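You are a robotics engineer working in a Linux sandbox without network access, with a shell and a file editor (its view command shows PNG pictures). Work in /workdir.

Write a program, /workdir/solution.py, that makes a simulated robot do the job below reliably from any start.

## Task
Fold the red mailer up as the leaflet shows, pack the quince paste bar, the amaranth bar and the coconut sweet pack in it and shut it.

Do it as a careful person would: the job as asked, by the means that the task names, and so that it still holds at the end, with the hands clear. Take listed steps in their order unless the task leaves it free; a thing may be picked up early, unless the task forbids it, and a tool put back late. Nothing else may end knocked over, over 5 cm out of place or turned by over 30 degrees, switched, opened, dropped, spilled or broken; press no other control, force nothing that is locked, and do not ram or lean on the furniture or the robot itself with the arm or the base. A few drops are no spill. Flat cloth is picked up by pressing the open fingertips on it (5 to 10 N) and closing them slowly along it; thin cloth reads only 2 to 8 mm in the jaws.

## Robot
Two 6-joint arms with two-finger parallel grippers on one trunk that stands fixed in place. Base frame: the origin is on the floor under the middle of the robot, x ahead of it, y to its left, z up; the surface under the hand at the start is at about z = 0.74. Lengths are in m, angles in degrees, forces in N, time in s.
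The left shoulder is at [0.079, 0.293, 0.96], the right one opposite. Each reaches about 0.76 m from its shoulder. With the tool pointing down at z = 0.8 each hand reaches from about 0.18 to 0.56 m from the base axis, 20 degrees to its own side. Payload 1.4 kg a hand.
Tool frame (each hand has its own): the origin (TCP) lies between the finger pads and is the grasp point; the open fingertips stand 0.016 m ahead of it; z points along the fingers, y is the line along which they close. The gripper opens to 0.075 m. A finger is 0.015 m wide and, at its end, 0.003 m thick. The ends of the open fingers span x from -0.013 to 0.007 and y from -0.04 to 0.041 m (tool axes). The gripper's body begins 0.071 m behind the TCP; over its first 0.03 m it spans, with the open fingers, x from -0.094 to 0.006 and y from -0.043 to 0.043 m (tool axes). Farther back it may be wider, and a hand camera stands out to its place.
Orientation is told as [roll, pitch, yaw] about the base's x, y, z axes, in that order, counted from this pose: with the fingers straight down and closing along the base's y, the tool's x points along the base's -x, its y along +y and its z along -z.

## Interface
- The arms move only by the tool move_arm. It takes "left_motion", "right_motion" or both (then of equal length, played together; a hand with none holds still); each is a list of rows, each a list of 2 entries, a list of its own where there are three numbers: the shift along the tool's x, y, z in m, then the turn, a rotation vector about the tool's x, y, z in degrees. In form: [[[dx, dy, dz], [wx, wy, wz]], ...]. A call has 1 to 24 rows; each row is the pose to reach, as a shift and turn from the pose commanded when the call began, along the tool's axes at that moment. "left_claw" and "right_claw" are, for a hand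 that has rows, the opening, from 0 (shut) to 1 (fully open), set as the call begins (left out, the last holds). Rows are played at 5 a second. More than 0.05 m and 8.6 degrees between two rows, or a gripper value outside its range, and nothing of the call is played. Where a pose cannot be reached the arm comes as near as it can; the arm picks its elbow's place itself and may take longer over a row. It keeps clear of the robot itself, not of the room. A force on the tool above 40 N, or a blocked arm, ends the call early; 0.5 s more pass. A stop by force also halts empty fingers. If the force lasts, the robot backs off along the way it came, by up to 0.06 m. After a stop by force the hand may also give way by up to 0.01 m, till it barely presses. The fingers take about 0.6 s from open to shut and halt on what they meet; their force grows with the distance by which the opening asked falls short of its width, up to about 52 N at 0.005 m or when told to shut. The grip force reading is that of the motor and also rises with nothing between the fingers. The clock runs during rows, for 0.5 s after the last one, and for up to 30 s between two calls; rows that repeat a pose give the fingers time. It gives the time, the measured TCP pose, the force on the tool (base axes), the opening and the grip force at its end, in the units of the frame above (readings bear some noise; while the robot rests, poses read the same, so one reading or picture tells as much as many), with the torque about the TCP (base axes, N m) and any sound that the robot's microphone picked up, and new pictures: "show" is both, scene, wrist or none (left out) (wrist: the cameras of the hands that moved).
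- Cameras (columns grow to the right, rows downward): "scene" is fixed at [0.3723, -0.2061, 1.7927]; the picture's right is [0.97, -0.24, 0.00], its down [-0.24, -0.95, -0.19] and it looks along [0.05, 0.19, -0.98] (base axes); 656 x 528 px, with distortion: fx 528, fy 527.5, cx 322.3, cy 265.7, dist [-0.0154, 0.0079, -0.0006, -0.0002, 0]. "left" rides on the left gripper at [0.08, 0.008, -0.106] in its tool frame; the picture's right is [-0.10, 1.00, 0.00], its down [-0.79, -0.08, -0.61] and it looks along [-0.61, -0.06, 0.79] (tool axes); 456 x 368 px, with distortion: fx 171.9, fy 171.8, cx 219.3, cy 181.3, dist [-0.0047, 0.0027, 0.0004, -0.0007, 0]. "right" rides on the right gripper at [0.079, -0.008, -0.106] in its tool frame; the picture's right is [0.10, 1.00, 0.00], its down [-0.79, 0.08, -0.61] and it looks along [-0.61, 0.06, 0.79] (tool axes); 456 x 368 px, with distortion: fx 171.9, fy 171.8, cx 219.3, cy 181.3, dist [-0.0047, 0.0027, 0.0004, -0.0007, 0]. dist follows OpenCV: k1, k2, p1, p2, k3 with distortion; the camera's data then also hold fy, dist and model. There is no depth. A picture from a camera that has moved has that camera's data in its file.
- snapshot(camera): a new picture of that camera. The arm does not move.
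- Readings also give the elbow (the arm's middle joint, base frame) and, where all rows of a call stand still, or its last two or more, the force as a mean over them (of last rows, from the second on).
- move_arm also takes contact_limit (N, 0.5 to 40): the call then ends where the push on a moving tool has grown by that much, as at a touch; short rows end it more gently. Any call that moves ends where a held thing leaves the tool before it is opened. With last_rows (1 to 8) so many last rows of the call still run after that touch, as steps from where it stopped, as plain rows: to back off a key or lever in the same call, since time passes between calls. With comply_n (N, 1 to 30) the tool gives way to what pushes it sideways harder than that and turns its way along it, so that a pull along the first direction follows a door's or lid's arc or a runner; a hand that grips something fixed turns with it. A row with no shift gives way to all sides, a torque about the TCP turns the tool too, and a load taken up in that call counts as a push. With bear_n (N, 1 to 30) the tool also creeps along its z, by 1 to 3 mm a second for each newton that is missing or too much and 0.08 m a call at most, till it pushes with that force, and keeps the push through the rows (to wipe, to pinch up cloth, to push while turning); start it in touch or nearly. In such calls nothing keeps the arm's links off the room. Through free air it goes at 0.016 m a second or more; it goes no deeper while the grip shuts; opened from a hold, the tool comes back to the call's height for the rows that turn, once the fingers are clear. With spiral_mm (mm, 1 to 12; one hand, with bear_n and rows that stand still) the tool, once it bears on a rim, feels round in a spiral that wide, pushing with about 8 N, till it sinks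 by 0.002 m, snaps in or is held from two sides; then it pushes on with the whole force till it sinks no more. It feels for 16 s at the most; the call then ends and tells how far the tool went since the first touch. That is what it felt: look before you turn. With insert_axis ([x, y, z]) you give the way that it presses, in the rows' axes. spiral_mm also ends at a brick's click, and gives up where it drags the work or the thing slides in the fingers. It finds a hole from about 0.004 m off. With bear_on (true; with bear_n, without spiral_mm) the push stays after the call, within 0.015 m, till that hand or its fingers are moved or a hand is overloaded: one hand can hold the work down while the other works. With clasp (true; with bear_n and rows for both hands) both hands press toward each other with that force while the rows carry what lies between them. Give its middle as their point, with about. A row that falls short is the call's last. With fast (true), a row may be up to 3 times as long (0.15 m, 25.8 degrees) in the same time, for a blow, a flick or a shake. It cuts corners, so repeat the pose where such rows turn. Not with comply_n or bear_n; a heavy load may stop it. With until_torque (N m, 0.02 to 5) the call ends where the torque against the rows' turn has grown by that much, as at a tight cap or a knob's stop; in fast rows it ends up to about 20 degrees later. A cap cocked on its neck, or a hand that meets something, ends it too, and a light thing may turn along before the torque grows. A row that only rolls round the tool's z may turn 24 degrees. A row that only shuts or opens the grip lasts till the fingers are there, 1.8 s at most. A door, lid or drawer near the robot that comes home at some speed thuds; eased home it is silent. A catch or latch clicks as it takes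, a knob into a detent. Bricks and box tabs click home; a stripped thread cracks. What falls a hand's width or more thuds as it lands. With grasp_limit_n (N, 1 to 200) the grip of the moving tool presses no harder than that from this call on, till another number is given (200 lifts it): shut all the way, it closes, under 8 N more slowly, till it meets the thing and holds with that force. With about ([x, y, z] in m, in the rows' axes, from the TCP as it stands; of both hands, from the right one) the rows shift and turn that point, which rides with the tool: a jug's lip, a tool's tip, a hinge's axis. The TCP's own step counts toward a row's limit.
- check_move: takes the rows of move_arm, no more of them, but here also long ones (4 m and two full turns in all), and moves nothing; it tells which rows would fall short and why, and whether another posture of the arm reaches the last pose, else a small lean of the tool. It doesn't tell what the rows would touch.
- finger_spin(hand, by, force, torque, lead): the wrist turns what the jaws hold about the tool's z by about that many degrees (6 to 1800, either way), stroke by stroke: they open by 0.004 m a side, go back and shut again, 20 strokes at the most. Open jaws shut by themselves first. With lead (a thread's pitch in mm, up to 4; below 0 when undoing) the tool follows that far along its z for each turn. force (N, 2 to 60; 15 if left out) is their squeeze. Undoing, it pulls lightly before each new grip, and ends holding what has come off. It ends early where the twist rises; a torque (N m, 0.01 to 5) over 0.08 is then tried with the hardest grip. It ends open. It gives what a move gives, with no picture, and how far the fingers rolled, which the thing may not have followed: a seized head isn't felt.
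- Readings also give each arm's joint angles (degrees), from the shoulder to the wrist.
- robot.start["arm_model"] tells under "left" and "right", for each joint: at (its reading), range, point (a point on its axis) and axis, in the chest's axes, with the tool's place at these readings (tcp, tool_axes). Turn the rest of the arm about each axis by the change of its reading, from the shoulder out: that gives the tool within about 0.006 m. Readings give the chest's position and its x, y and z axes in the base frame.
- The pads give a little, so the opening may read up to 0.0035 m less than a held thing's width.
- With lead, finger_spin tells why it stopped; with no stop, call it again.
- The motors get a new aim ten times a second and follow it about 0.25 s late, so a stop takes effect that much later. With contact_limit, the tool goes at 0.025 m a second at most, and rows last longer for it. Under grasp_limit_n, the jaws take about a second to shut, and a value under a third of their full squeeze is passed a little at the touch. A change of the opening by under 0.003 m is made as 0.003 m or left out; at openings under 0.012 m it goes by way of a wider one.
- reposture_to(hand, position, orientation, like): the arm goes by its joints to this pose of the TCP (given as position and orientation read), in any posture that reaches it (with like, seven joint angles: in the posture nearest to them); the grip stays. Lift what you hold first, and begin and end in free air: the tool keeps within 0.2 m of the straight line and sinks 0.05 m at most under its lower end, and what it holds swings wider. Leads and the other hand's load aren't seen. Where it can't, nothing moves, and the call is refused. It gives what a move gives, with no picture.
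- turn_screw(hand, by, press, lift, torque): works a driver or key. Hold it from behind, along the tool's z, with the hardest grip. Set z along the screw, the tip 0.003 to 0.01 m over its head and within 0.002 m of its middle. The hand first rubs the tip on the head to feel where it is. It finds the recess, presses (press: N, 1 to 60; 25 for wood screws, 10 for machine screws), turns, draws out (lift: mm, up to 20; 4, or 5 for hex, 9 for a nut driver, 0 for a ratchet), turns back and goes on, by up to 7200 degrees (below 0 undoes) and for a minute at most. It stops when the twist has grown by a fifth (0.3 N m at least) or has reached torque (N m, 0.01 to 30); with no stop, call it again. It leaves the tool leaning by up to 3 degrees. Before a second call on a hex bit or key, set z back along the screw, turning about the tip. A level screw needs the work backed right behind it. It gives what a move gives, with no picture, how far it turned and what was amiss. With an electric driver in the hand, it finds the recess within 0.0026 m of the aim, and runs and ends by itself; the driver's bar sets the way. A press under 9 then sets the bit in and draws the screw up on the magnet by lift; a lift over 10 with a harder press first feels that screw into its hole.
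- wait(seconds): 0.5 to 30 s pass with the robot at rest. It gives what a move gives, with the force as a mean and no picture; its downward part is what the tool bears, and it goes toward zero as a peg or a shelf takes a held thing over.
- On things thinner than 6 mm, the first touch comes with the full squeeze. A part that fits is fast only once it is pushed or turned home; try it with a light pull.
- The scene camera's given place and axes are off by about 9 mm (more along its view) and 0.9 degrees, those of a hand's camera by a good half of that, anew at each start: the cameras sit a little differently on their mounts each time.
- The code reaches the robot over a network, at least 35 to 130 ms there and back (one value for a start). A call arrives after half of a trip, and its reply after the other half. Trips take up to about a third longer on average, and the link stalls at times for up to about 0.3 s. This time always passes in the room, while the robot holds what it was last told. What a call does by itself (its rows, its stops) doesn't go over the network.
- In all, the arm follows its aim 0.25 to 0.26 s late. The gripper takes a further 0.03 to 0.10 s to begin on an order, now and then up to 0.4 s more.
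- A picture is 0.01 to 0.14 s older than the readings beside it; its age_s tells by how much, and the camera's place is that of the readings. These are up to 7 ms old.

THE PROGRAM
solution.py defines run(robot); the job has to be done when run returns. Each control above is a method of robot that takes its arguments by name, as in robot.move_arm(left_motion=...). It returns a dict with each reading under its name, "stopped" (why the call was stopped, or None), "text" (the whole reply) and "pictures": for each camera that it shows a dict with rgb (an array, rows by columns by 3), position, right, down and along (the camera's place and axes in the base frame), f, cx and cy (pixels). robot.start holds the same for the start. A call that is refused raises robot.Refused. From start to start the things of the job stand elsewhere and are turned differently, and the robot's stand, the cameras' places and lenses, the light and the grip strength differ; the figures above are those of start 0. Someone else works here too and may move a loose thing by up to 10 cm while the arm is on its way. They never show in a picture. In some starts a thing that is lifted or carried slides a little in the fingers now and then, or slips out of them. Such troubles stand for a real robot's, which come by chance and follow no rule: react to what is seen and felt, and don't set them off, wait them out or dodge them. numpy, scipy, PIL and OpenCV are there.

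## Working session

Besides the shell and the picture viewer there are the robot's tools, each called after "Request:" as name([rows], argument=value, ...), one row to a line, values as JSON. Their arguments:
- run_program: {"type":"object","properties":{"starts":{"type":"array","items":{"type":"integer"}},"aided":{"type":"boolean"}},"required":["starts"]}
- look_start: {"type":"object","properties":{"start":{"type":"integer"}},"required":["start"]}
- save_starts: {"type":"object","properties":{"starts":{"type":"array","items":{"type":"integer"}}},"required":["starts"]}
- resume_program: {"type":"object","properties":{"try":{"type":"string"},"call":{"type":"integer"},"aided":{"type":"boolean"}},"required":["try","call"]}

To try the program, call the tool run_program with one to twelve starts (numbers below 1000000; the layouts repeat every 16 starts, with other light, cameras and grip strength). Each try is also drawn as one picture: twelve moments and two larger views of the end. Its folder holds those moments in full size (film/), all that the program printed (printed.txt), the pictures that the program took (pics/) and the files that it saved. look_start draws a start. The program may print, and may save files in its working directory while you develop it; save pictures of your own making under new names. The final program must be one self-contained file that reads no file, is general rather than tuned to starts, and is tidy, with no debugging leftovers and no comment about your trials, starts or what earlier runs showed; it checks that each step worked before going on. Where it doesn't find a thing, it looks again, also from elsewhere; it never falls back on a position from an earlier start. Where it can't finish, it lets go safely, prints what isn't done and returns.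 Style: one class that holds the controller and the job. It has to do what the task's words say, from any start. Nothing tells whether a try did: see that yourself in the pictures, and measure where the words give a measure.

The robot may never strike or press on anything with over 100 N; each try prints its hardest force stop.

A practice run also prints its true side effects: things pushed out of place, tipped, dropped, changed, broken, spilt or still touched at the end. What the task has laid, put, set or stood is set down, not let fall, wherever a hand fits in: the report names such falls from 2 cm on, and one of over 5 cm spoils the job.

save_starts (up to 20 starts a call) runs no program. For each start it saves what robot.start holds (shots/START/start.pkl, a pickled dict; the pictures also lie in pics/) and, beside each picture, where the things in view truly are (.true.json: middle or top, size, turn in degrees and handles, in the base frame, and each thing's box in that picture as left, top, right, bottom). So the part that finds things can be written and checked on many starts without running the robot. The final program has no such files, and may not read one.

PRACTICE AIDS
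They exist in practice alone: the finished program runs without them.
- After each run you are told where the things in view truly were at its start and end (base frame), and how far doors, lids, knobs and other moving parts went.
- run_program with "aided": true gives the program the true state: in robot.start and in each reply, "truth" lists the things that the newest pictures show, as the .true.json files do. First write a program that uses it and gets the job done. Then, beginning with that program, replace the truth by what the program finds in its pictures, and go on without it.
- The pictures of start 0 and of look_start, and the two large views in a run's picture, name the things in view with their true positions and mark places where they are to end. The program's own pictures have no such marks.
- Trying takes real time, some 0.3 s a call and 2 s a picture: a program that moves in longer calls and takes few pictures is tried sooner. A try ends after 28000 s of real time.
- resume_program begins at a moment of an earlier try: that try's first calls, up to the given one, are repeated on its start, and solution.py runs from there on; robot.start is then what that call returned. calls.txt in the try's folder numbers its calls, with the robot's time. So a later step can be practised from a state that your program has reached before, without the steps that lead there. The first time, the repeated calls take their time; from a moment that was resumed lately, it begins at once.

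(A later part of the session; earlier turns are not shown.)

```bash
cd /workdir; sed -n 1,260p dev/job.py
```

```text
from eyes import *

PRESS_SPOTS = np.array([(u, v, 0.) for u, v in [(0, -80), (0, 0), (0, 90), (0, 170), (0, 250)] + [
    (s * u, v) for s in (1, -1) for u, v in [(185, 0), (110, 0), (70, -80), (70, 90), (85, 185)]]])
INLAND = cv2.erode(np.uint8(CHART >= 0), np.ones((41, 41)), borderValue=0)
SLOTS = dict(zip(SWEETS, (52, -52, 0)))
SIDE_FOLDED = {'outer': 90, 'top': 80, 'inner': 100, 'front ear': 90, 'back ear': 90}
OTHER = dict(zip(HANDS, HANDS[::-1]))


def upright(hand, p):
    """A pose with the fingers down, or as near to that as the reach allows."""
    toward, far = bearing(hand, p)
    return p, tool(180, min(40., max(0., far - 400) / 4), toward)


class Job(Eyes):
    def stroke(self, course, spots):
        """The poses of both hands, as far as they can follow a course from these two spots and stay on the card."""
        poses = []
        for (R, t), (lagging, origin) in course:
            tips = spots @ R.T + t
            cells = np.clip((((tips - origin) @ lagging)[:, :2] + (230, 125)) * 2, 0, (919, 839)).astype(int)
            pair = {h: upright(h, p) for h, p in zip(HANDS, tips)}
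            if (tips[0, 1] - tips[1, 1] < 130 or tips[:, 0].min() < max(self.edge + 25, 240) or not INLAND[cells[:, 1], cells[:, 0]].all()
                    or any(self.joints(h, pose)[1] < 6 for h, pose in pair.items())):
                break
            poses.append(pair)
        return poses

    def slide(self, shift, turn):
        """Slides the flat blank under two pressing hands. They slip on it, so they go farther than it is to go."""
        centre, now = self.centroid(), figures(self.box)[2]
        far = np.linalg.norm(shift)

        def pose(k, slip):
            R = rot('z', now + k * (turn + slip * (.7 * turn + np.clip(2 * turn, -9, 9))))
            return R, centre + k * (shift + slip * (.4 * shift + min(far, 8) * unit(shift))) - R @ CENTROID
        course = [(pose(k, 1), pose(k, 0)) for k in np.linspace(0, 1, int(far / 16 + abs(turn) / 4.5) + 4)]
        pairs = [np.array([a, b]) for a in PRESS_SPOTS for b in PRESS_SPOTS if 190 < np.linalg.norm(a - b) < 340]
        poses = max((self.stroke(course, pair) for pair in pairs), key=lambda P: len(P) and
                    len(P) - max(bearing(h, pair[h][0])[1] for pair in P for h in HANDS) / 500);print('stroke',len(poses),len(course),shift.round(),round(turn))
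        if len(poses) < 2:
            raise RuntimeError('the hands cannot reach the flat mailer')
        self.swing({h: (p + 70 * UP, R) for h, (p, R) in poses[0].items()}, dict.fromkeys(HANDS, 0))
        self.move({h: [(p + 14 * UP, R)] for h, (p, R) in poses[0].items()})
        self.move({h: [self.aim(h)] for h in HANDS}, hold=12, bear_n=4);self.show('left','down');self.show('right','down')
        for hand in HANDS:
            self.touched(hand, CARD)
        self.sent = {h: self.reading(h) for h in HANDS}
        low = {h: self.where(h)[0][2] - 1.5 for h in HANDS}
        self.move({h: [(pair[h][0] + low[h] * UP, pair[h][1]) for pair in poses[1:]] for h in HANDS}, hold=2, bear_n=4)
        self.sent = {h: self.reading(h) for h in HANDS}
        self.move({h: [(self.aim(h)[0] + 70 * UP, self.aim(h)[1])] for h in HANDS})

    def lay_out(self):
        """Brings the flat blank in front of the robot, its lid to one side."""
        for _ in range(12):
            views = self.rest()
            self.box = placed(*find_blank(views)[0]);self.compare('flat')
            shift, turn = (self.station, 0, 0) - self.centroid(), wrap(-2 * figures(self.box)[2]) / 2
            if np.linalg.norm(shift) < 22 and abs(turn) < 8:
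                return
            self.slide(shift, turn * (np.linalg.norm(shift) < 90))
        raise RuntimeError('the flat mailer could not be slid into place')

    def nip(self, hand, edge, out, camera):
        """Starts a flat flap: one finger hooks its edge, the other bears on the card inside the crease, and the hand rolls."""
        inward = -heading(out)

        def pose(tilt, reach, z):
            return finger(np.array([*edge, z]) + reach * inward, tool(camera, tilt, out), inward, 75)
        self.reach({hand: pose(-3.5, 69, 45)}, {hand: 75})
        self.go(hand, pose(-3.5, 69, 12))
        self.go(hand, pose(-3.5, 69, 1), pose(-3.5, 84, 1), pose(-3.5, 80, -10), step=10)
        self.show(hand,'press')
        self.go(hand, pose(-3.5, 82, -10), claw=0, hold=2, grasp_limit_n=12)
        self.show(hand,'shut')
        self.go(hand, *[pose(t, 86 + t * .2, -11 - t * .2) for t in (4, 11, 18, 25, 32)])
        self.show(hand,'rolled')
        p, R = self.local(*self.where(hand))
        self.go(hand, (p + 25 * UP, R), pose(-3.5, 69, 40), claw=75, grasp_limit_n=200)

    def start_flaps(self, fore, aft):
        for hand, name, v in ((fore, 'front', -117), (aft, 'tuck', 284)):
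            if self.bend[name] < 7:
                self.nip(hand, (30 * SIDE[fore], v), math.copysign(90, v), 90 + 90 * SIDE[fore])

    def on(self, panel, u, v, **bent):
        """A point of a panel in the box's frame, with the creases as last seen but for those given."""
        R, t = panel_frames(dict(self.bend, **bent), (np.eye(3), np.zeros(3)))[panel]
        return R @ [u, v, 0] + t

    def astray(self):
        """How far the box has to be shifted and turned to stand squarely before the robot, its lid away."""
        return (self.station, 0, 0) - self.box[1], wrap(-90 - figures(self.box)[2])

    def squared(self):
        shift, turn = self.astray()
        return np.linalg.norm(shift / (14, 25, 1)) < 1 and abs(turn) < 6

    def carry(self):
        """Takes the box by its front wall and slides it to its place."""
        (shift, turn), now = self.astray(), figures(self.box)[2]
        course = [(rot('z', now + k * turn), self.box[1] + k * shift) for k in np.linspace(0, 1, 11)]

        def follow(hand, p, R):
            rooms = [self.joints(hand, (B @ p + t, B @ R))[1] for B, t in course]
            return next((k for k, room in enumerate(rooms) if room < 4), len(rooms)), min(rooms)
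        grips = [(h, np.array([u, -59 - 36 * math.sin(math.radians(tilt)), 38]), tool(camera, tilt, 90))
                 for h in HANDS for u in (-40, 40) for camera in (0, 180) for tilt in (15, 0, -12)]
        hand, p, R = max(grips, key=lambda grip: follow(*grip))
        steps, over = follow(hand, p, R)[0], self.on('front', p[0], -117)
        if steps < 2:
            raise RuntimeError('the front wall is out of reach')
        if self.local(*self.aim(hand))[0][1] > 120:
            self.reach({hand: ([p[0], 170, 275], R)}, {hand: 36})
            self.go(hand, ([p[0], -40, 268], R), (over + 50 * UP, R), step=45)
        else:
            self.reach({hand: (over + 50 * UP, R)}, {hand: 36})
        self.go(hand, (over + 20 * UP, R), ((over + p) / 2 * (1, 1, 0) + 38 * UP, R))
        self.go(hand, (p, R), claw=0, hold=4, grasp_limit_n=25);self.show(hand,'pinched')
        self.move({hand: [(B @ p + t, B @ R) for B, t in course[1:steps]]}, hold=1)
        self.box = course[steps - 1];self.show(hand,'turned')
        self.go(hand, (p, R), (over + 50 * UP, R), claw=50, grasp_limit_n=200, step=20)
        if steps < 7:
            self.go(hand, ([p[0], -60, 268], R), step=45)

    def raise_back(self, fore, aft):
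        camera, behind = 90 + 90 * SIDE[fore], heading(90)
        holder = tool(camera, 43, 90)

        def lifter(v, z, tilt=55, opening=75):
            return finger([0, v, z], tool(camera, tilt, -90), behind, opening)

        def swept(angle, radius=170, *grip):
            return lifter(*(rot('x', angle) @ [0, radius, 0] + [0, 59, 0])[1:], *grip)
        self.reach({fore: ([0, -30, 50], holder), aft: lifter(296, 40)}, {fore: 0, aft: 75})
        self.both({fore: [([0, -30, z], holder) for z in (10, -14)], aft: [lifter(296, z) for z in (14, 5)]}, step=15, hold=1)
        self.go(aft, lifter(284, 5), lifter(272, 6), lifter(256, 10), swept(8, 190), swept(20, 183), swept(35, 175), *map(swept, (50, 65, 80)),
                swept(95, 170, 60), swept(108, 160, 67), swept(114, 135, 72), swept(116, 90, 72), step=45)
        self.show(aft,'mid');self.show(fore)
        self.go(aft, swept(120, 70, 70, 0), swept(128, 50, 66, 0), swept(141, 47, 50, 0), swept(158, 46, 34, 0), claw=0, step=15)
        for _ in range(6):
            self.show(aft,'deep')
            (p, R), high = self.aim(aft), self.where(aft)[0][2] - 21
            if high < 1 or np.linalg.norm(self.force(aft)) > 31:
                break
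            self.shift(aft, min(6., 1.8 * high) * R[:, 2], step=3.1)
        self.dwell(10);self.show(aft,'top')
        self.go(aft, swept(135, 44, 45, 0), lifter(50, 44, 55, 0), lifter(70, 46, 70, 0), lifter(120, 50, 70, 0), step=20);self.show(aft,'off')
        self.both({aft: [([0, 210, 90], tool(camera, 50, -90))], fore: [([0, -45, 60], holder)]}, step=45)

    def raise_front(self, fore, aft):
        camera, far = 90 + 90 * SIDE[fore], SIDE[fore]
        holder = tool(camera, 15, camera + 180)

        def pusher(out, z, tilt=55, opening=24):
            return finger([-28 * far, -59 - out, z], tool(camera, tilt, 90), heading(-90), opening)
        self.reach({aft: ([-25 * far, 170, 275], holder), fore: pusher(69, 60)}, {fore: 24, aft: 0})
        self.go(aft, ([-25 * far, -20, 270], holder), ([-25 * far, -20, 70], holder), step=45)
        self.both({aft: [([-25 * far, 6, z], holder) for z in (10, -6)], fore: [pusher(69, z) for z in (14, 5)]}, step=15, hold=1)
        self.go(fore, *[pusher(*p) for p in ((57, 5), (38, 7), (36, 18), (33, 30), (24, 42), (10, 50), (-12, 49))], step=15);self.show(fore,'up')
        self.go(fore, *[pusher(*p) for p in ((10, 48), (34, 34), (62, 44))])
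        self.go(fore, pusher(55, 36, 56, 0), claw=0)
        self.go(fore, *[pusher(out, z, 56, 0) for out, z in ((36, 33), (24, 43), (10, 50), (-6, 50), (-22, 43), (-39, 31))], step=15)
        self.dwell(4);self.show(fore,'top')
        self.go(fore, *[pusher(out, z, 56, 0) for out, z in ((-10, 45), (30, 38), (70, 90))])
        self.go(aft, ([-25 * far, -20, 90], holder), ([-25 * far, -20, 270], holder), ([-25 * far, 170, 275], holder), step=45)

    def inward(self, hand, tilt=28):
        """The hand's axes with its camera outward and its fingers leaning in toward the box's middle."""
        return tool(90 - 90 * SIDE[hand], tilt, 90 + 90 * SIDE[hand])

    def fold_ears(self, hand, other):
        s = SIDE[hand]
        slant, level = tool(90 + 125 * s, 42, 90 + 60 * s), tool(270, 58, 90 + 90 * s)

        def on_ear(wall, angle, aside=(0, 0, 0)):
            name, give = f'{hand} {wall} ear', np.interp(angle, (-20, 10, 60, 100), (0, 18, 18, 5))
            p = self.on(name, s * 137, 85 if wall == 'back' else -85, **{name: angle, wall: self.bend[wall] + give})
            return np.array([p[0], p[1], max(p[2], 27)]) + aside, slant
        outside = (s * 60, 0, 50)
        self.reach({other: ([-s * 55, -10, 90], self.inward(other)), hand: on_ear('front', -35, outside)}, {hand: 0, other: 0})
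        self.both({other: [([-s * 55, -10, z], self.inward(other)) for z in (15, 5, -4)], hand: [on_ear('front', -35)]});self.show(other,'hold')
        behind = [([s * u, v, z], level) for u, v, z in ((200, 60, 60), (185, 118, 45), (122, 118, 27), (128, 55, 27))]
        for wall, approach, first in (('front', [], -15), ('back', behind, 50)):
            self.go(hand, *approach, *[on_ear(wall, a) for a in np.linspace(first, 130, int((130 - first) / 20) + 1)], step=30)
            self.dwell(2);self.show(hand,wall)
            self.go(hand, on_ear(wall, 90), on_ear(wall, 55), on_ear(wall, 55, outside))
        self.go(other, ([-s * 45, -10, 90], self.inward(other)))

    def beside(self, hand, u, z, tilt, opening, lean=24, v=-15):
        """The pose that has the tip of the hand's outer finger at (u, z), the jaws across a side wall."""
        s = SIDE[hand]
        return finger([s * u, v, z], tool(270, tilt, 90 + 90 * s) @ rot('y', -lean), [s, 0, -.5], opening)

    def take_front(self, hand):
        """Pinches the front wall on the hand's own side and holds it upright."""
        s, R = SIDE[hand], self.inward(hand)
        top = self.on('front', s * 55, -117)
        self.go(hand, (top + 25 * UP, R), ([s * 55, (top[1] - 59) / 2, 35], R), ([s * 55, -61, 35], R), claw=36, grasp_limit_n=200)
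        self.go(hand, ([s * 55, -59, 35], R), claw=0, hold=3)

    def let_go(self, hand):
        p, R = self.local(*self.where(hand))
        self.go(hand, (p, R), (p, R), (p + 75 * UP, R), claw=36, grasp_limit_n=200)

    def crease_side(self, hand, other):
        s, holder = SIDE[hand], self.inward(other)

        def at(u, z, lean=24):
            return self.beside(hand, u, z, 55, 48, lean, -32)

        def around(u, z, radius, angle, lean=24):
            return at(*(np.array([u, z]) + radius * heading(angle)[:2]), lean=lean)
        self.reach({other: ([-s * 55, -70, 110], holder), hand: at(238, 40, 0)}, {hand: 48, other: 36})
        self.take_front(other);self.show(other,'pinch')
        self.both({other: [([-s * 55, -55, 68], rot('x', -10) @ holder)], hand: [at(238, 8, 0)]}, step=20, hold=1);self.show(other,'lift')
        self.go(hand, at(170, 8, 0), step=15);self.show(hand,'under')
        self.go(other, ([-s * 55, -59, 32], holder), step=15);self.show(hand,'lowered')
        self.go(hand, *[around(98, 0, radius, a, min(24, a / 2)) for radius, a in ((74, 16), (75, 32), (77, 50))], step=20);self.show(hand,'half')
        self.go(hand, around(98, 0, 80, 70), around(98, 0, 86, 90), step=20);self.show(hand,'up')
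        self.go(hand, *[around(90, 58, 44, a) for a in (95, 120, 145, 165)], step=20)
        self.show(hand,'over')
        self.go(hand, at(70, 98), at(120, 100), at(168, 80))
        self.show(hand,'off')

    def roll_side(self, hand):
        def at(*args):
            return self.beside(hand, *args)
        self.go(hand, at(168, 75, 75, 75), at(165, 48, 75, 75), claw=75)
        self.go(hand, at(99, 48, 75, 75), step=20);self.show(hand,'backed')
        self.go(hand, at(99, 48, 68, 52), at(99, 48, 0, 52), claw=52);self.show(hand,'rolled')
        self.go(hand, at(99, 35, 0, 40), claw=40, step=8);self.show(hand,'down')
        self.go(hand, at(99, 24, 0, 24), claw=24, step=8);self.show(hand,'down')
        self.clicks = 0
        self.go(hand, at(99, 24, 0, 9), claw=0, hold=3);self.show(hand,'shut')
        for _ in range(3):
            if self.clicks >= 2:
                break
            self.go(hand, at(104, 32, 0, 20), claw=20, hold=1)
            self.go(hand, at(99, 32, 0, 9), claw=0, grasp_limit_n=16, hold=3)
            self.go(hand, at(99, 17, 0, 9), step=4);self.show(hand,'drag')
        self.go(hand, at(110, 28, 0, 30), at(110, 100, 0, 30), claw=30, grasp_limit_n=200)

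    def fold_side(self, hand):
        self.crease_side(hand, OTHER[hand])
        self.roll_side(hand)
        if self.clicks >= 2:
            folded = {f'{hand} {name}': angle for name, angle in SIDE_FOLDED.items()} | {'front': 89, 'back': 89}
            self.bend.update(folded)
            self.locked.update(folded)
        self.let_go(OTHER[hand])

    def fold_wing(self, hand, other):
        lid, hinge = rot('x', self.bend['back'] + self.bend['lid'] - 90), self.on('lid', 0, 116.9)

        def at(u, ahead, opening=48, up=60, hand=hand, tilt=66):
            return finger(hinge + lid @ [SIDE[hand] * u, -ahead, up], lid @ self.inward(hand, tilt), lid @ [0, -1, 0], opening)
```

```bash
cd /workdir; sed -n 260,500p dev/job.py
```

```text
            return finger(hinge + lid @ [SIDE[hand] * u, -ahead, up], lid @ self.inward(hand, tilt), lid @ [0, -1, 0], opening)

        def holder(back, opening):
            return at(46 + .82 * back, opening / 2, opening, 88 + .57 * back, other, 55)
        self.reach({other: holder(110, 48), hand: at(175, -26)}, {h: 48 for h in HANDS})
        self.both({other: [holder(0, 48)], hand: [at(118, -26)]})
        self.go(other, holder(0, 0), claw=0, hold=3);self.show(other,'hold')
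        self.go(hand, *[at(*p) for p in ((118, 20), (116, 43), (107, 49), (96, 46), (84, 38), (71, 27), (59, 15))], step=20);self.show(hand,'swept')
        self.go(hand, at(60, 6, 9), claw=0, hold=3);self.show(hand,'flat')
        self.go(hand, at(60, 36, 75), at(70, 62, 75), at(175, 62, 75), claw=75, grasp_limit_n=200)
        self.go(other, holder(0, 48), holder(0, 48), holder(110, 48), claw=48)

    def settle(self, hand, pose, within=2., most=28.):
        """Brings a loaded hand to a pose in the box's frame, aiming beyond it by as much as the hand gives."""
        for _ in range(3):
            miss = pose[0] - self.local(*self.where(hand))[0]
            if np.linalg.norm(miss) < within:
                break
            beyond = self.local(*self.aim(hand))[0] + miss - pose[0]
            self.go(hand, (pose[0] + unit(beyond) * min(most, np.linalg.norm(beyond)), pose[1]), step=8)

    def outside(self, panel, u, v, lid, tuck, off=4.5):
        """A point just off the outer face of the lid or its tuck flap; `lid` counts from upright."""
        R, t = panel_frames(dict(self.bend, lid=lid + 90 - self.bend['back'], tuck=tuck), (np.eye(3), np.zeros(3)))[panel]
        return R @ [u, v, -off] + t

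    def lower_lid(self, hand):
        s, lean, rest = SIDE[hand], self.bend['back'] + self.bend['lid'] - 90, self.bend['tuck']

        def at(lid, tuck, above=0):
            return self.outside('tuck', s * 10, 250, lid, tuck) + above * UP, self.inward(hand, 38)
        self.reach({hand: (at(lean, rest, 50)[0] + (s * 130, 0, 0), at(0, 0)[1])}, {hand: 0})
        self.go(hand, at(lean, rest, 50), at(lean, rest, 4));self.show(hand,'on')
        for a in (15, 40, 55, 68):
            self.go(hand, *[at(b, rest + 10, -6) for b in (a - 10, a)], step=15);self.show(hand,str(a))
        self.dwell(1)
        self.go(hand, at(50, rest), at(30, rest, 5), at(30, rest, 40), step=20)

    def shut(self, hand, other):
        s, lean, rest = SIDE[hand], self.bend['back'] + self.bend['lid'] - 90, self.bend['tuck']
        stop, slant = rot('x', -20) @ self.inward(other, 35), tool(90 - 90 * s, 36, 90 + 12 * s)

        def on_tuck(lid, tuck, give=(0, 0), v=267):
            return finger(self.outside('tuck', s * 5, v, lid, tuck, 1.5) + (0, *give), slant, [0, -1, 0], 40)
        self.reach({other: ([-s * 170, 85, 80], stop), hand: (on_tuck(lean, rest, (0, 30))[0] + (s * 140, 0, 0), slant)}, {hand: 40, other: 0})
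        self.go(hand, on_tuck(lean, rest, (0, 30)), on_tuck(lean, rest), on_tuck(54, rest + 8, (0, -2)), step=20);self.show(hand,'down')
        self.go(other, ([-s * 12, 80, 40], stop), ([-s * 10, 66, 6], stop), ([-s * 12, 66, -9], stop), step=25);self.show(other,'stop')
        self.go(hand, on_tuck(54, 70, (2, 2)), on_tuck(54, 90, (6, 5)), step=10);self.show(hand,'90')
        self.go(hand, on_tuck(55, 110, (10, 8)), step=10);self.show(hand,'110')
        self.settle(hand, on_tuck(55, 110));self.show(hand,'settled');self.show(other)
        give = (self.local(*self.aim(hand))[0] - on_tuck(55, 110)[0])[1:]
        self.go(hand, on_tuck(62, 110, give - (0, 3)), on_tuck(69, 108, give - (0, 6)), step=8, hold=1);self.show(hand,'in')
        self.go(hand, on_tuck(67, 108, (-20, 12)), on_tuck(67, 108, (-40, 60)), step=25);self.show(hand,'off')
        self.go(other, ([-s * 12, 74, 10], stop), ([-s * 20, 90, 45], stop), ([-s * 170, 90, 90], stop), step=40)

    def press_home(self, hand):
        def at(lid, above):
            return self.outside('lid', 0, 215, lid, 0) + above * UP, self.inward(hand, 18)
        self.reach({hand: at(66, 45)}, {hand: 0})
        self.go(hand, at(68, 2), at(80, -2), at(91, -5), step=15, hold=2);self.show(hand,'home')
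        self.dwell(2)
        self.go(hand, at(91, 60))

    def fold_tuck(self, hand):
        s, lean = SIDE[hand], self.bend['back'] + self.bend['lid'] - 90

        def at(tuck, back=0, press=0):
            R = rot('x', lean + tuck) @ self.inward(hand, 68)
            return self.on('tuck', s * 52, 250, tuck=tuck) - back * R[:, 2] - press * UP, R
        now = self.bend['tuck']
        self.reach({hand: at(now, 90)}, {hand: 40})
        self.go(hand, at(now))
        self.go(hand, at(now), claw=0, hold=3);self.show(hand,'pinch')
        fold = [at(a, 0, 14) for a in np.arange(now, 108, 7.5)]
        fold = [pose for pose in fold if self.joints(hand, self.world(*pose))[1] > 3]
        self.go(hand, *fold, hold=8, turn=8);self.show(hand,'top')
        self.go(hand, at(75, 0, 8), at(52));self.show(hand,'back')
        self.go(hand, at(52), at(52), at(52, 90), claw=26)

    def best_grip(self, name, leans=(35,), rolls=(0,), skews=(0, 14, -14)):
        """The hand and the pose that take a sweet across its width most squarely, or None if none is within reach."""
        x, y, yaw = self.sweets[name]
        hand, grips = HANDS[int(y < 0)], []
        for skew, end, lean, roll in itertools.product(skews, (0, 180), leans, rolls):
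            camera = yaw + skew + end
            p, R = np.array([x, y, 7 + .55 * abs(roll)]), spin(roll * heading(camera)) @ tool(camera, lean, camera + 180)
            room = min(self.joints(hand, (p + z * UP, R))[1] for z in (0, 40))
            if room > 3 and min(p[0], (p + R @ [80, 0, -122])[0] + 40, (p + R @ [-44, 0, -180])[0] - 10) > 180:
                grips.append((abs(skew) + abs(lean - 35) / 3 + 4 * abs(roll) - min(room, 25) / 4, hand, p, R))
        return min(grips, key=lambda grip: grip[0])[1:] if grips else None

    def take(self, name, **ways):
        """Goes for a sweet, looks again from above it and grips it. Gives the grip, or None if the sweet has to be sought anew."""
        hand, p, R = self.best_grip(name, **ways)
        self.swing({hand: (p + 75 * UP, R)}, {hand: 75}, hold=2)
        found = self.spot([self.view(hand)], name, near=p) and self.best_grip(name, **ways);self.compare(name)
        if found and found[0] == hand and np.linalg.norm(found[1] - p) < 25 and np.linalg.norm(unspin(found[2] @ R.T)) < 30:
            _, p, R = found
            self.move({hand: [(p + 32 * UP, R)]})
            if self.move({hand: [(p, R)]}, step=8, hold=1, contact_limit=12):
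                self.grip(hand, 0, limit=5, hold=6);self.show(hand,'gripped')
                if self.holding(hand):
                    return found
            self.grip(hand, 75)
            self.shift(hand, 75 * UP)
        return None

    def holding(self, hand):
        return 36 < self.opening(hand) < 52

    def free_spot(self, name):
        """A bare place for a sweet beside the work, or None."""
        x, y, own = CELL_X, CELL_Y, self.sweets[name]
        free = cv2.blur(np.float32(self.bare | (np.hypot(x - own[0], y - own[1]) < 60)), (29, 25)) > .93
        free &= (x > max(self.edge + 75, 320)) & (x < 520) & (y * np.sign(own[1]) > 375) & (np.abs(y) < 560)
        for other in self.sweets.values():
            if other is not None and other is not own:
                free &= np.hypot((x - other[0]) / 125, (y - other[1]) / 100) > 1
        cost = np.where(free, np.hypot(x - 420, 2 * np.abs(y) - 760), np.inf)
        return np.array([x.flat[cost.argmin()], y.flat[cost.argmin()], 0]) if free.any() else None

    def set_aside(self, name):
        """Puts a sweet where it is out of the way and easy to take."""
        ways = dict(leans=(35, 20, 0, 42, -20), rolls=(0, 8, -8), skews=(0, 14, -14, 28, -28))
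        spot = self.free_spot(name)
        grip = spot is not None and self.best_grip(name, **ways) and self.take(name, **ways)
        if grip:
            hand, p, R = grip
            q, Rq = spot + p * UP, rot('z', 90 - math.degrees(math.atan2(R[1, 1], R[0, 1]))) @ R
            if self.move({hand: [(p + 36 * UP, R), (q + 36 * UP, Rq)]}, step=40) and self.holding(hand):
                self.move({hand: [(q, Rq)]}, step=15, hold=2)
            self.grip(hand, 75);self.show(hand,'set')
            self.shift(hand, 75 * UP)

    def clear_room(self, names, margin=350):
        """Sets those sweets aside that are in the way or hard to take, one after another."""
        for _ in range(len(names) + 3):
            views = self.peer_aside()
            self.bare = chart_bare(views)
            for name in names:
                self.spot(views, name) or self.seek(name);self.compare(name)
            awkward = [name for name in names if (abs(self.sweets[name][1]) < margin or not self.best_grip(name))
                       and self.free_spot(name) is not None]
            if not awkward:
                return
            for name in {self.sweets[name][1] > 0: name for name in awkward}.values():
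                self.set_aside(name)

    def pack(self, name):
        if self.sweets[name] is None or not self.best_grip(name):
            self.clear_room([name], 200)
        grip = self.best_grip(name) and self.take(name)
        if not grip:
            return
        (hand, p, R), u, self.sweets[name] = grip, SLOTS[name], None
        R_in = rot('y', -u / 5) @ tool(270, 35, 90)

        def above(height):
            return self.world(np.array([u, 4, 13.]) + height * rot('y', -u / 5) @ UP, R_in)
        beside = self.world(np.array([SIDE[hand] * 260, -10, 45.]), R_in)
        way = [(p + 36 * UP, R), beside, self.world(np.array([SIDE[hand] * 190, -5, 93.]), R_in), above(80)]
        if self.move({hand: way}, step=40, hold=1) and self.holding(hand):
            self.move({hand: [above(0)]}, step=20, hold=2);self.show(hand,'down')
            self.grip(hand, self.opening(hand) + 8)
            self.move({hand: [above(80)]})

    def withdraw(self):
        """Lets go of whatever the hands hold and lifts them clear."""
        self.move({h: [self.aim(h)] for h in HANDS}, hold=2, claws={h: self.opening(h) + 20 for h in HANDS}, grasp_limit_n=200)
        for hand in HANDS:
            p, R = self.aim(hand)
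            if p[2] < 200:
                self.move({hand: [(p - 25 * R[:, 2], R), (p - 25 * R[:, 2] + 80 * UP, R)]})

    def achieve(self, what, done, step, expected, tries=3):
        """Takes a step and looks at the outcome, till that is as it should be."""
        for _ in range(tries):
            if done():
                return
            try:
                step()
            except RuntimeError as trouble:
                print(f'While trying to {what}: {trouble}.')
                self.withdraw()
            self.look(**expected)
        if not done():
            raise RuntimeError(f'could not {what}')

    def bent(self, least, *creases):
        return lambda: all(self.bend[name] > least for name in creases)

    def prepare(self):
        self.edge = find_edge(self.calibrate())
        self.station = max(388., self.edge + 70)
        self.clear_room(SWEETS)
        self.lay_out()
        self.calibrate()

    def make_walls(self):
        fore, aft = HANDS[::-1] if abs(figures(self.box)[2]) < 90 else HANDS
        self.achieve('start the flaps', self.bent(7, 'front', 'tuck'), lambda: self.start_flaps(fore, aft), {'front': 10, 'tuck': 10}, 10)
        self.achieve('raise the back wall', self.bent(82, 'back'), lambda: self.raise_back(fore, aft),
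                     {'back': 92, 'lid': -12, 'left back ear': -44, 'right back ear': -44})
        self.achieve('raise the front wall', self.bent(68, 'front'), lambda: self.raise_front(fore, aft), {'front': 78})

    def square(self):
        self.achieve('set the box straight', self.squared, self.carry, {})

    def make_ears(self):
        for hand in HANDS[::-1]:
            ears = f'{hand} front ear', f'{hand} back ear'
            self.square()
            self.achieve(f'fold the {hand} ears in', self.bent(60, *ears), lambda: self.fold_ears(hand, OTHER[hand]), dict.fromkeys(ears, 76))

    def make_sides(self):
        for hand in HANDS[::-1]:
            self.square()
            self.clicks = 0
            self.achieve(f'lock the {hand} side', lambda: f'{hand} inner' in self.locked, lambda: self.fold_side(hand), {}, 1)

    def fill(self):
        for name in SWEETS:
            self.achieve(f'pack the {name}', lambda: self.boxed(name), lambda: self.pack(name), {}, 5);print(self.boxed(name) and np.round(self.boxed(name)),self.inside())

    def make_lid(self):
        for hand in HANDS[::-1]:
            self.square()
            self.achieve(f'fold the {hand} wing', self.bent(78, f'{hand} wing'), lambda: self.fold_wing(hand, OTHER[hand]), {f'{hand} wing': 88})
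        self.achieve('fold the tuck flap', self.bent(36, 'tuck'), lambda: self.fold_tuck('right'), {'tuck': 44})

    def close(self):
        self.achieve('lower the lid', self.bent(25, 'lid'), lambda: self.lower_lid('right'), {'lid': 38})
        self.achieve('tuck the flap in', self.bent(64, 'lid'), lambda: self.shut('right', 'left'), {'lid': 76, 'tuck': 100})
        self.achieve('press the lid home', self.bent(87, 'lid'), lambda: self.press_home('right'), {'lid': 91, 'tuck': 89})
```

```bash
cd /workdir; awk '/pinch/{f=1} f' runs/071_start2/show.txt | tail -22; echo; grep -n -A40 'lift' runs/071_start10/show.txt | head -44; cat dev/chk.py
```

```text
#200 hold l(-54,-4,5) e(1,6,9) F(-5,-4,19) o0 B=84 F=81 L=-12 T=16 lbe=-45 rbe=-45 |0,-0,0 r-0,0,0
#202 front r(66,-26,30) e(-2,3,0) F(0,1,-1) o0 B=84 F=76 L=-12 T=16 lbe=-45 rbe=-45 rfe=134 |0,0,0 r0,-0,0
#206 back r(69,24,28) e(2,-0,1) F(1,-2,1) o0 B=88 F=76 L=-12 T=16 lbe=-45 rbe=131 rfe=75 |0,-0,0 r0,0,-0
#214 hold r(55,-9,4) e(-0,1,8) F(5,-5,22) o0 B=88 F=76 L=-14 T=16 lbe=-45 rbe=73 rfe=75 |-1,-1,0 r-0,-0,0
#216 front l(-67,-31,28) e(1,-1,-3) F(-1,1,-1) o0 B=88 F=76 L=-14 T=16 lbe=-44 lfe=140 rbe=73 rfe=75 |-1,-0,0 r0,0,-0
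#220 back l(-71,25,26) e(-3,-0,-1) F(-1,-2,1) o0 B=89 F=75 L=-14 T=16 lbe=133 lfe=78 rbe=73 rfe=75 |-1,-0,0 r0,0,0
#229 pinch l(-56,-58,36) e(-1,1,1) F(-1,-2,2) o3 B=88 F=89 L=-15 T=16 lbe=74 lfe=78 rbe=73 rfe=74 |0,1,1 r-0,-0,1
#230 lift l(-56,-55,69) e(-1,-0,1) F(-1,-2,1) o3 B=88 F=83 L=-15 T=16 lbe=74 lfe=78 rbe=73 rfe=74 |1,-5,17 r-16,-0,1
#231 under r(158,-31,25) e(1,1,-2) F(3,1,-1) o48 B=86 F=87 L=-15 T=16 lbe=74 lfe=78 rbe=72 rfe=74 ri=4 ro=8 rt=4 |-10,-7,17 r-13,2,2
#232 lowered r(157,-32,25) e(1,0,-2) F(0,1,-2) o48 B=86 F=90 L=-15 T=16 lbe=74 lfe=78 rbe=72 rfe=74 ri=7 ro=9 rt=8 |-1,1,1 r0,0,1
#233 half r(136,-30,77) e(2,2,-1) F(1,2,-4) o48 B=80 F=88 L=-15 T=16 lbe=74 lfe=78 rbe=78 rfe=85 ri=3 ro=48 rt=4 |2,6,1 r0,-0,0
#234 up r(84,-30,106) e(-0,2,1) F(2,-0,3) o48 B=80 F=88 L=-15 T=16 lbe=74 lfe=78 rbe=90 rfe=90 ri=5 ro=90 rt=8 |2,6,1 r0,-0,0
#235 over r(31,-29,94) e(-2,3,5) F(2,-2,3) o48 B=82 F=88 L=-15 T=16 lbe=74 lfe=78 rbe=93 rfe=90 ri=12 ro=90 rt=69 |2,6,1 r0,-0,0
#236 off r(152,-32,103) e(-2,-0,4) F(1,-2,2) o48 B=82 F=88 L=-15 T=16 lbe=74 lfe=78 rbe=78 rfe=85 ri=1 ro=46 rt=32 |2,6,1 r0,-0,0
#238 backed r(92,-11,90) e(2,4,6) F(10,-2,7) o75 B=82 F=88 L=-15 T=16 lbe=74 lfe=78 rbe=90 rfe=91 ri=1 ro=90 rt=32 |-1,7,0 r0,0,2
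#239 rolled r(73,-13,54) e(0,2,6) F(2,-1,3) o52 B=83 F=88 L=-15 T=16 lbe=74 lfe=78 rbe=92 rfe=90 ri=25 ro=90 rt=80 |-2,8,0 r0,0,2
#240 down r(78,-12,40) e(-1,3,5) F(1,-1,4) o40 B=84 F=88 L=-15 T=16 lbe=74 lfe=78 rbe=90 rfe=90 ri=35 ro=90 rt=91 |-2,8,0 r0,0,2
#241 down r(86,-11,30) e(-1,4,6) F(1,-0,6) o24 B=86 F=88 L=-15 T=16 lbe=74 lfe=78 rbe=90 rfe=90 ri=58 ro=90 rt=97 |-2,8,0 r0,0,2
#242 shut r(90,-12,30) e(-5,3,6) F(4,-3,8) o14 B=86 F=88 L=-15 T=16 lbe=74 lfe=78 rbe=90 rfe=90 ri=97 ro=90 rt=74 |-2,8,0 r0,0,2
#245 drag r(93,-15,28) e(-1,0,11) F(3,-6,28) o14 B=86 F=88 L=-15 T=16 lbe=74 lfe=78 rbe=90 rfe=90 ri=99 ro=90 rt=72 |-0,6,0 r-0,0,1
#248 drag r(94,-16,28) e(-0,-1,11) F(3,-7,27) o14 B=86 F=88 L=-15 T=16 lbe=74 lfe=78 rbe=90 rfe=90 ri=97 ro=90 rt=73 |1,6,0 r0,0,1
#251 drag r(96,-16,28) e(1,-1,11) F(4,-8,28) o12 B=86 F=88 L=-15 T=16 lbe=74 lfe=78 rbe=90 rfe=90 ri=104 ro=90 rt=70 |1,6,0 r0,0,1

42:#205 lift l(-54,-54,70) e(1,1,2) F(-2,-5,1) o2 B=88 F=83 L=-16 T=11 lbe=74 lfe=76 rbe=71 rfe=75 |-0,-4,17 r-16,0,-0
43-#206 under r(159,-30,24) e(3,2,-4) F(1,2,-2) o48 B=87 F=86 L=-16 T=11 lbe=74 lfe=76 rbe=71 rfe=75 ri=4 ro=8 rt=4 |-9,-6,17 r-14,2,1
44-#207 lowered r(158,-30,24) e(2,2,-4) F(2,0,-2) o48 B=86 F=89 L=-16 T=11 lbe=74 lfe=76 rbe=71 rfe=75 ri=6 ro=10 rt=7 |-2,1,0 r0,0,0
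45-#208 half r(136,-29,75) e(3,3,-4) F(1,3,-4) o48 B=80 F=88 L=-16 T=11 lbe=74 lfe=76 rbe=77 rfe=84 ri=4 ro=46 rt=5 |-1,4,1 r0,-0,0
46-#209 up r(87,-31,103) e(3,1,-2) F(1,-0,2) o48 B=80 F=88 L=-16 T=11 lbe=74 lfe=76 rbe=89 rfe=89 ri=3 ro=88 rt=5 |-1,4,1 r0,-0,-0
47-#210 over r(34,-31,93) e(0,1,4) F(1,-1,3) o48 B=81 F=88 L=-16 T=11 lbe=74 lfe=76 rbe=94 rfe=90 ri=12 ro=90 rt=67 |-1,4,1 r0,-0,-0
48-#211 off r(157,-31,100) e(2,1,0) F(-1,-3,1) o48 B=81 F=88 L=-16 T=11 lbe=74 lfe=76 rbe=77 rfe=85 ri=1 ro=44 rt=31 |-1,4,0 r0,-0,-0
49-#213 backed r(91,-15,84) e(2,0,-0) F(4,-1,4) o75 B=81 F=88 L=-16 T=11 lbe=74 lfe=76 rbe=91 rfe=90 ri=1 ro=90 rt=31 |-1,4,0 r0,-0,-0
50-#214 rolled r(72,-13,49) e(-1,2,1) F(3,-1,3) o52 B=82 F=88 L=-16 T=11 lbe=74 lfe=76 rbe=95 rfe=90 ri=31 ro=90 rt=77 |-2,4,0 r0,-0,0
51-#215 down r(78,-13,38) e(-1,2,3) F(-0,-0,5) o40 B=84 F=88 L=-16 T=11 lbe=74 lfe=76 rbe=94 rfe=90 ri=39 ro=90 rt=89 |-2,4,0 r0,-0,0
52-#216 down r(86,-12,27) e(-1,3,3) F(1,-1,3) o24 B=86 F=88 L=-16 T=11 lbe=74 lfe=76 rbe=89 rfe=90 ri=59 ro=89 rt=98 |-2,4,0 r0,0,0
53-#217 shut r(93,-13,27) e(-2,2,3) F(-1,1,6) o9 B=86 F=88 L=-16 T=11 lbe=74 lfe=76 rbe=90 rfe=90 ri=106 ro=90 rt=74 |-1,5,1 r0,-0,0
54-#220 drag r(95,-14,24) e(0,1,7) F(1,-7,23) o10 B=87 F=88 L=-16 T=11 lbe=74 lfe=76 rbe=90 rfe=90 ri=100 ro=90 rt=80 |-0,5,0 r-0,0,0
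55-#229 pinch r(55,-60,35) e(0,-1,0) F(1,-2,1) o2 B=88 F=89 L=-15 T=11 lbe=74 lfe=76 rbe=90 rfe=90 ri=99 ro=90 rt=80 |1,-2,1 r-0,-0,-1
56:#230 lift r(57,-57,68) e(2,-2,0) F(-0,-1,-1) o2 B=88 F=89 L=-15 T=11 lbe=74 lfe=76 rbe=90 rfe=90 ri=99 ro=90 rt=80 |3,-7,22 r-11,-0,-1
57-#231 under l(-157,-32,28) e(-1,-0,-0) F(-2,1,-2) o48 B=88 F=89 L=-15 T=11 lbe=74 lfe=76 li=4 lo=7 lt=4 rbe=90 rfe=90 ri=99 ro=90 rt=80 |10,-8,20 r-12,-2,-1
58-#232 lowered l(-157,-32,27) e(-1,-0,-0) F(-2,2,-2) o48 B=88 F=90 L=-15 T=11 lbe=74 lfe=76 li=6 lo=11 lt=7 rbe=90 rfe=90 ri=99 ro=90 rt=80 |2,1,1 r0,0,-1
59-#233 half l(-138,-30,76) e(-4,2,-2) F(-1,3,-4) o48 B=87 F=88 L=-15 T=11 lbe=83 lfe=85 li=3 lo=45 lt=5 rbe=90 rfe=90 ri=99 ro=90 rt=80 |-0,3,2 r0,1,-0
60-#234 up l(-86,-32,105) e(-1,0,-0) F(-1,-0,-1) o48 B=88 F=89 L=-15 T=11 lbe=90 lfe=90 li=3 lo=90 lt=4 rbe=90 rfe=90 ri=99 ro=90 rt=80 |-0,3,2 r0,1,-0
61-#235 over l(-33,-31,93) e(0,1,4) F(-2,-1,4) o47 B=88 F=89 L=-15 T=11 lbe=90 lfe=90 li=11 lo=90 lt=71 rbe=90 rfe=90 ri=99 ro=90 rt=80 |0,3,1 r0,1,-0
62-#236 off l(-154,-31,103) e(1,1,3) F(1,-3,1) o48 B=88 F=89 L=-15 T=11 lbe=84 lfe=85 li=1 lo=45 lt=34 rbe=90 rfe=90 ri=99 ro=90 rt=80 |0,3,0 r0,0,-0
63-#238 backed l(-91,-13,89) e(-2,2,4) F(-8,-1,6) o74 B=88 F=89 L=-15 T=11 lbe=90 lfe=90 li=1 lo=90 lt=33 rbe=90 rfe=90 ri=99 ro=90 rt=80 |1,4,0 r0,0,-1
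64-#239 rolled l(-72,-13,52) e(1,2,4) F(-2,-2,2) o52 B=88 F=89 L=-15 T=11 lbe=90 lfe=90 li=9 lo=90 lt=96 rbe=90 rfe=90 ri=99 ro=90 rt=80 |2,4,0 r0,0,-1
65-#240 down l(-77,-12,40) e(2,3,5) F(-1,-0,5) o41 B=88 F=89 L=-15 T=11 lbe=90 lfe=90 li=26 lo=90 lt=100 rbe=90 rfe=90 ri=99 ro=90 rt=80 |2,4,0 r0,0,-1
66-#241 down l(-86,-12,30) e(1,3,6) F(-1,-2,8) o23 B=88 F=89 L=-15 T=11 lbe=90 lfe=90 li=59 lo=90 lt=99 rbe=90 rfe=90 ri=99 ro=90 rt=80 |2,4,0 r0,0,-1
67-#242 shut l(-93,-11,29) e(1,4,5) F(-0,-1,7) o8 B=88 F=89 L=-15 T=11 lbe=90 lfe=90 li=111 lo=90 lt=69 rbe=90 rfe=90 ri=99 ro=90 rt=80 |2,4,0 r0,0,-1
68-#245 drag l(-94,-12,24) e(1,3,7) F(-1,-1,10) o9 B=88 F=89 L=-15 T=11 lbe=90 lfe=90 li=104 lo=90 lt=76 rbe=90 rfe=90 ri=99 ro=90 rt=80 |2,4,0 r0,0,-1
69-#248 drag l(-94,-12,25) e(0,3,8) F(-2,-6,19) o9 B=89 F=89 L=-15 T=11 lbe=90 lfe=90 li=99 lo=90 lt=81 rbe=90 rfe=90 ri=99 ro=90 rt=80 |1,4,0 r0,0,-1
70-#265 gripped l(-510,-27,8) e(3,2,1) F(0,0,-0) o45 B=89 F=89 L=-15 T=11 lbe=90 lfe=90 li=98 lo=90 lt=81 rbe=90 rfe=90 ri=99 ro=90 rt=80 |1,1,0 r-0,-0,-0
71-#267 down l(53,4,20) e(1,0,7) F(-2,-2,4) o44 B=89 F=89 L=-15 T=11 lbe=90 lfe=90 li=98 lo=90 lt=81 rbe=90 rfe=90 ri=99 ro=90 rt=80 |1,1,-0 r0,0,-0
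72-#278 gripped l(-358,-130,5) e(2,-2,-2) F(-0,-0,0) o44 B=89 F=89 L=-15 T=11 lbe=90 lfe=90 li=98 lo=90 lt=81 rbe=90 rfe=90 ri=99 ro=90 rt=80 |1,1,0 r0,-0,-0
73-#292 gripped l(-261,-10,6) e(1,-0,-1) F(-0,-0,1) o44 B=89 F=89 L=-15 T=11 lbe=90 lfe=90 li=98 lo=90 lt=81 rbe=90 rfe=90 ri=99 ro=90 rt=80 |1,1,0 r0,0,-0
74-#294 down l(-54,4,14) e(-2,0,1) F(-1,-2,4) o44 B=89 F=89 L=-15 T=11 lbe=90 lfe=90 li=98 lo=90 lt=81 rbe=90 rfe=90 ri=99 ro=90 rt=80 |1,1,0 r-0,0,-0
75-#305 gripped r(390,13,8) e(0,0,1) F(0,0,0) o44 B=89 F=89 L=-15 T=11 lbe=90 lfe=90 li=98 lo=90 lt=81 rbe=90 rfe=90 ri=99 ro=90 rt=80 |1,2,-0 r0,0,-0
76-#307 down r(0,4,14) e(0,0,1) F(1,-2,4) o44 B=89 F=89 L=-15 T=11 lbe=90 lfe=90 li=98 lo=90 lt=81 rbe=90 rfe=90 ri=99 ro=90 rt=80 |1,2,-0 r0,0,-0
77-#316 hold l(-45,84,144) e(1,1,0) F(0,1,1) o2 B=89 F=89 L=-15 T=3 lbe=90 lfe=90 li=98 lo=90 lt=81 rbe=90 rfe=90 ri=99 ro=90 rt=80 |1,-0,0 r0,-0,-0
78-#317 swept r(64,82,113) e(5,-3,-2) F(3,-5,1) o48 B=89 F=89 L=-16 T=3 lbe=90 lfe=90 li=98 lo=90 lt=81 rbe=90 rfe=90 ri=99 ro=90 rt=80 rw=151 |-5,-6,0 r0,0,-1
79-#318 flat r(61,73,116) e(1,-2,-2) F(1,4,-1) o6 B=89 F=89 L=-16 T=3 lbe=90 lfe=90 li=98 lo=90 lt=81 rbe=90 rfe=90 ri=99 ro=90 rt=80 rw=172 |-3,-4,0 r-0,-0,-1
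80-#327 hold r(45,85,145) e(-1,0,1) F(-1,0,-0) o2 B=90 F=89 L=-16 T=3 lbe=90 lfe=90 li=98 lo=90 lt=81 rbe=90 rfe=90 ri=99 ro=90 rt=80 rw=90 |0,-2,1 r0,0,-0
81-#328 swept l(-63,82,112) e(-4,-3,-3) F(-1,-5,2) o48 B=90 F=89 L=-17 T=3 lbe=90 lfe=90 li=98 lo=90 lt=81 lw=154 rbe=90 rfe=90 ri=99 ro=90 rt=80 rw=90 |8,-6,0 r0,-0,0
82-#329 flat l(-60,73,116) e(-0,-2,-1) F(-3,3,-0) o5 B=90 F=89 L=-16 T=3 lbe=90 lfe=90 li=98 lo=90 lt=81 lw=172 rbe=90 rfe=90 ri=99 ro=90 rt=80 rw=90 |6,-1,0 r-0,0,0
83-#338 pinch r(52,92,187) e(0,-1,-1) F(-0,-2,0) o2 B=90 F=89 L=-13 T=10 lbe=90 lfe=90 li=98 lo=90 lt=81 lw=90 rbe=90 rfe=90 ri=99 ro=90 rt=80 rw=90 |1,0,0 r-0,0,0
84-#339 top r(49,75,171) e(-3,0,10) F(1,-0,4) o2 B=90 F=89 L=-15 T=88 lbe=90 lfe=90 li=98 lo=90 lt=81 lw=90 rbe=90 rfe=90 ri=99 ro=90 rt=80 rw=90 |-1,1,0 r-0,0,0
85-#340 back r(50,80,185) e(-2,-1,1) F(-1,4,-1) o2 B=90 F=89 L=-14 T=49 lbe=90 lfe=90 li=98 lo=90 lt=81 lw=90 rbe=90 rfe=90 ri=99 ro=90 rt=80 rw=90 |-1,1,1 r0,-0,-1
"""clearance of hands+forearms from the mailer, table, trunk, each other (box frame)"""
from core import *
import geo
from scipy.spatial import cKDTree
def ring(a,b,r,n=5):
    d=(b-a)/np.linalg.norm(b-a);e=np.cross(d,[.3,.5,.81]);e/=np.linalg.norm(e);f=np.cross(d,e)
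    return [a+(b-a)*k+r*(e*np.cos(t)+f*np.sin(t)) for k in np.linspace(0,1,n) for t in np.arange(0,6.28,.6)]
_H={}
def body(h,p,R,op,box):
    pw,Rw=box[0]@p+box[1],box[0]@R
    q,room=inverse(h,pw,Rw);M=MIRROR if h=='left' else np.eye(3)
    turn=rot('z',q[0]);sh=np.array([60,-300,220.])
    el=sh+turn@([20,0,0]+rot('y',q[1])@[0,0,264]);j4=el+turn@rot('y',q[1]+q[2]-90)@[245,0,60]
    j5=j4+turn@rot('y',q[1]+q[2]+q[3]-180)@[0,0,-74]
    arm=np.array(ring(j5,j4,35,4)+ring(j4,el,35,14))@M
    if (h,op) not in _H: _H[h,op]=geo.hand_pts(h,op)
    P,L=_H[h,op]
    return np.vstack([P@R.T+p,(arm-box[1])@box[0]]),np.r_[L,['arm']*len(arm)],q,room
def gaps(A,h,p,R,op,box,other=None,skip=(),tipfree=12):
    p=np.array(p,float);W,L,q,room=body(h,p,R,op,box);out={}
    far=((p-W)@R[:,2]>tipfree)|(L=='arm')|(L=='cam');Wf,Lf=W[far],L[far]
    i=Wf[:,2].argmin();out['table']=(Wf[i,2],Lf[i])
    X=W@box[0].T+box[1];d=np.hypot(np.maximum(X[:,0]-150,0),np.maximum(abs(X[:,2]-150)-30,0))+np.maximum(abs(X[:,1])-400,0);i=d.argmin();out['trunk']=(d[i],L[i])
    for n,(Rn,tn) in geo.frames(A).items():
        if n in skip: continue
        Q=(Wf-tn)@Rn;k=np.where(abs(Q[:,2]-1.5)<45)[0]
        if not len(k): continue
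        Q=Q[k];O=np.array(geo.PAN[n][3],float);a=O;b=np.roll(O,-1,0);e=b-a
        w=Q[:,None,:2]-a;t=np.clip((w*e).sum(2)/(e*e).sum(1),0,1);d=np.linalg.norm(w-t[...,None]*e,axis=2).min(1)
        ins=(((a[:,1]>Q[:,1:2])!=(b[:,1]>Q[:,1:2]))&(w[...,0]<e[:,0]*w[...,1]/(e[:,1]+1e-9))).sum(1)%2==1
        D=np.hypot(np.where(ins,0,d),Q[:,2]-1.5)-1.5;i=D.argmin();out[n]=(D[i],Lf[k[i]])
    if other is not None:
        W2,L2,_,_=body(other[0],np.array(other[1],float),other[2],other[3],box)
        d,j=cKDTree(W2).query(W);i=d.argmin();out['hand']=(d[i],L[i]+'/'+L2[j[i]])
    out['room']=(room,str(q.round().astype(int)))
    return out
def txt(g,lim=15): return ' '.join(f"{k}:{d:.0f}({l})" for k,(d,l) in g.items() if d<(lim if k not in('hand','trunk') else 40))
def BOX(x,y,yaw): return rot('z',yaw),np.array([x,y,0.])
```

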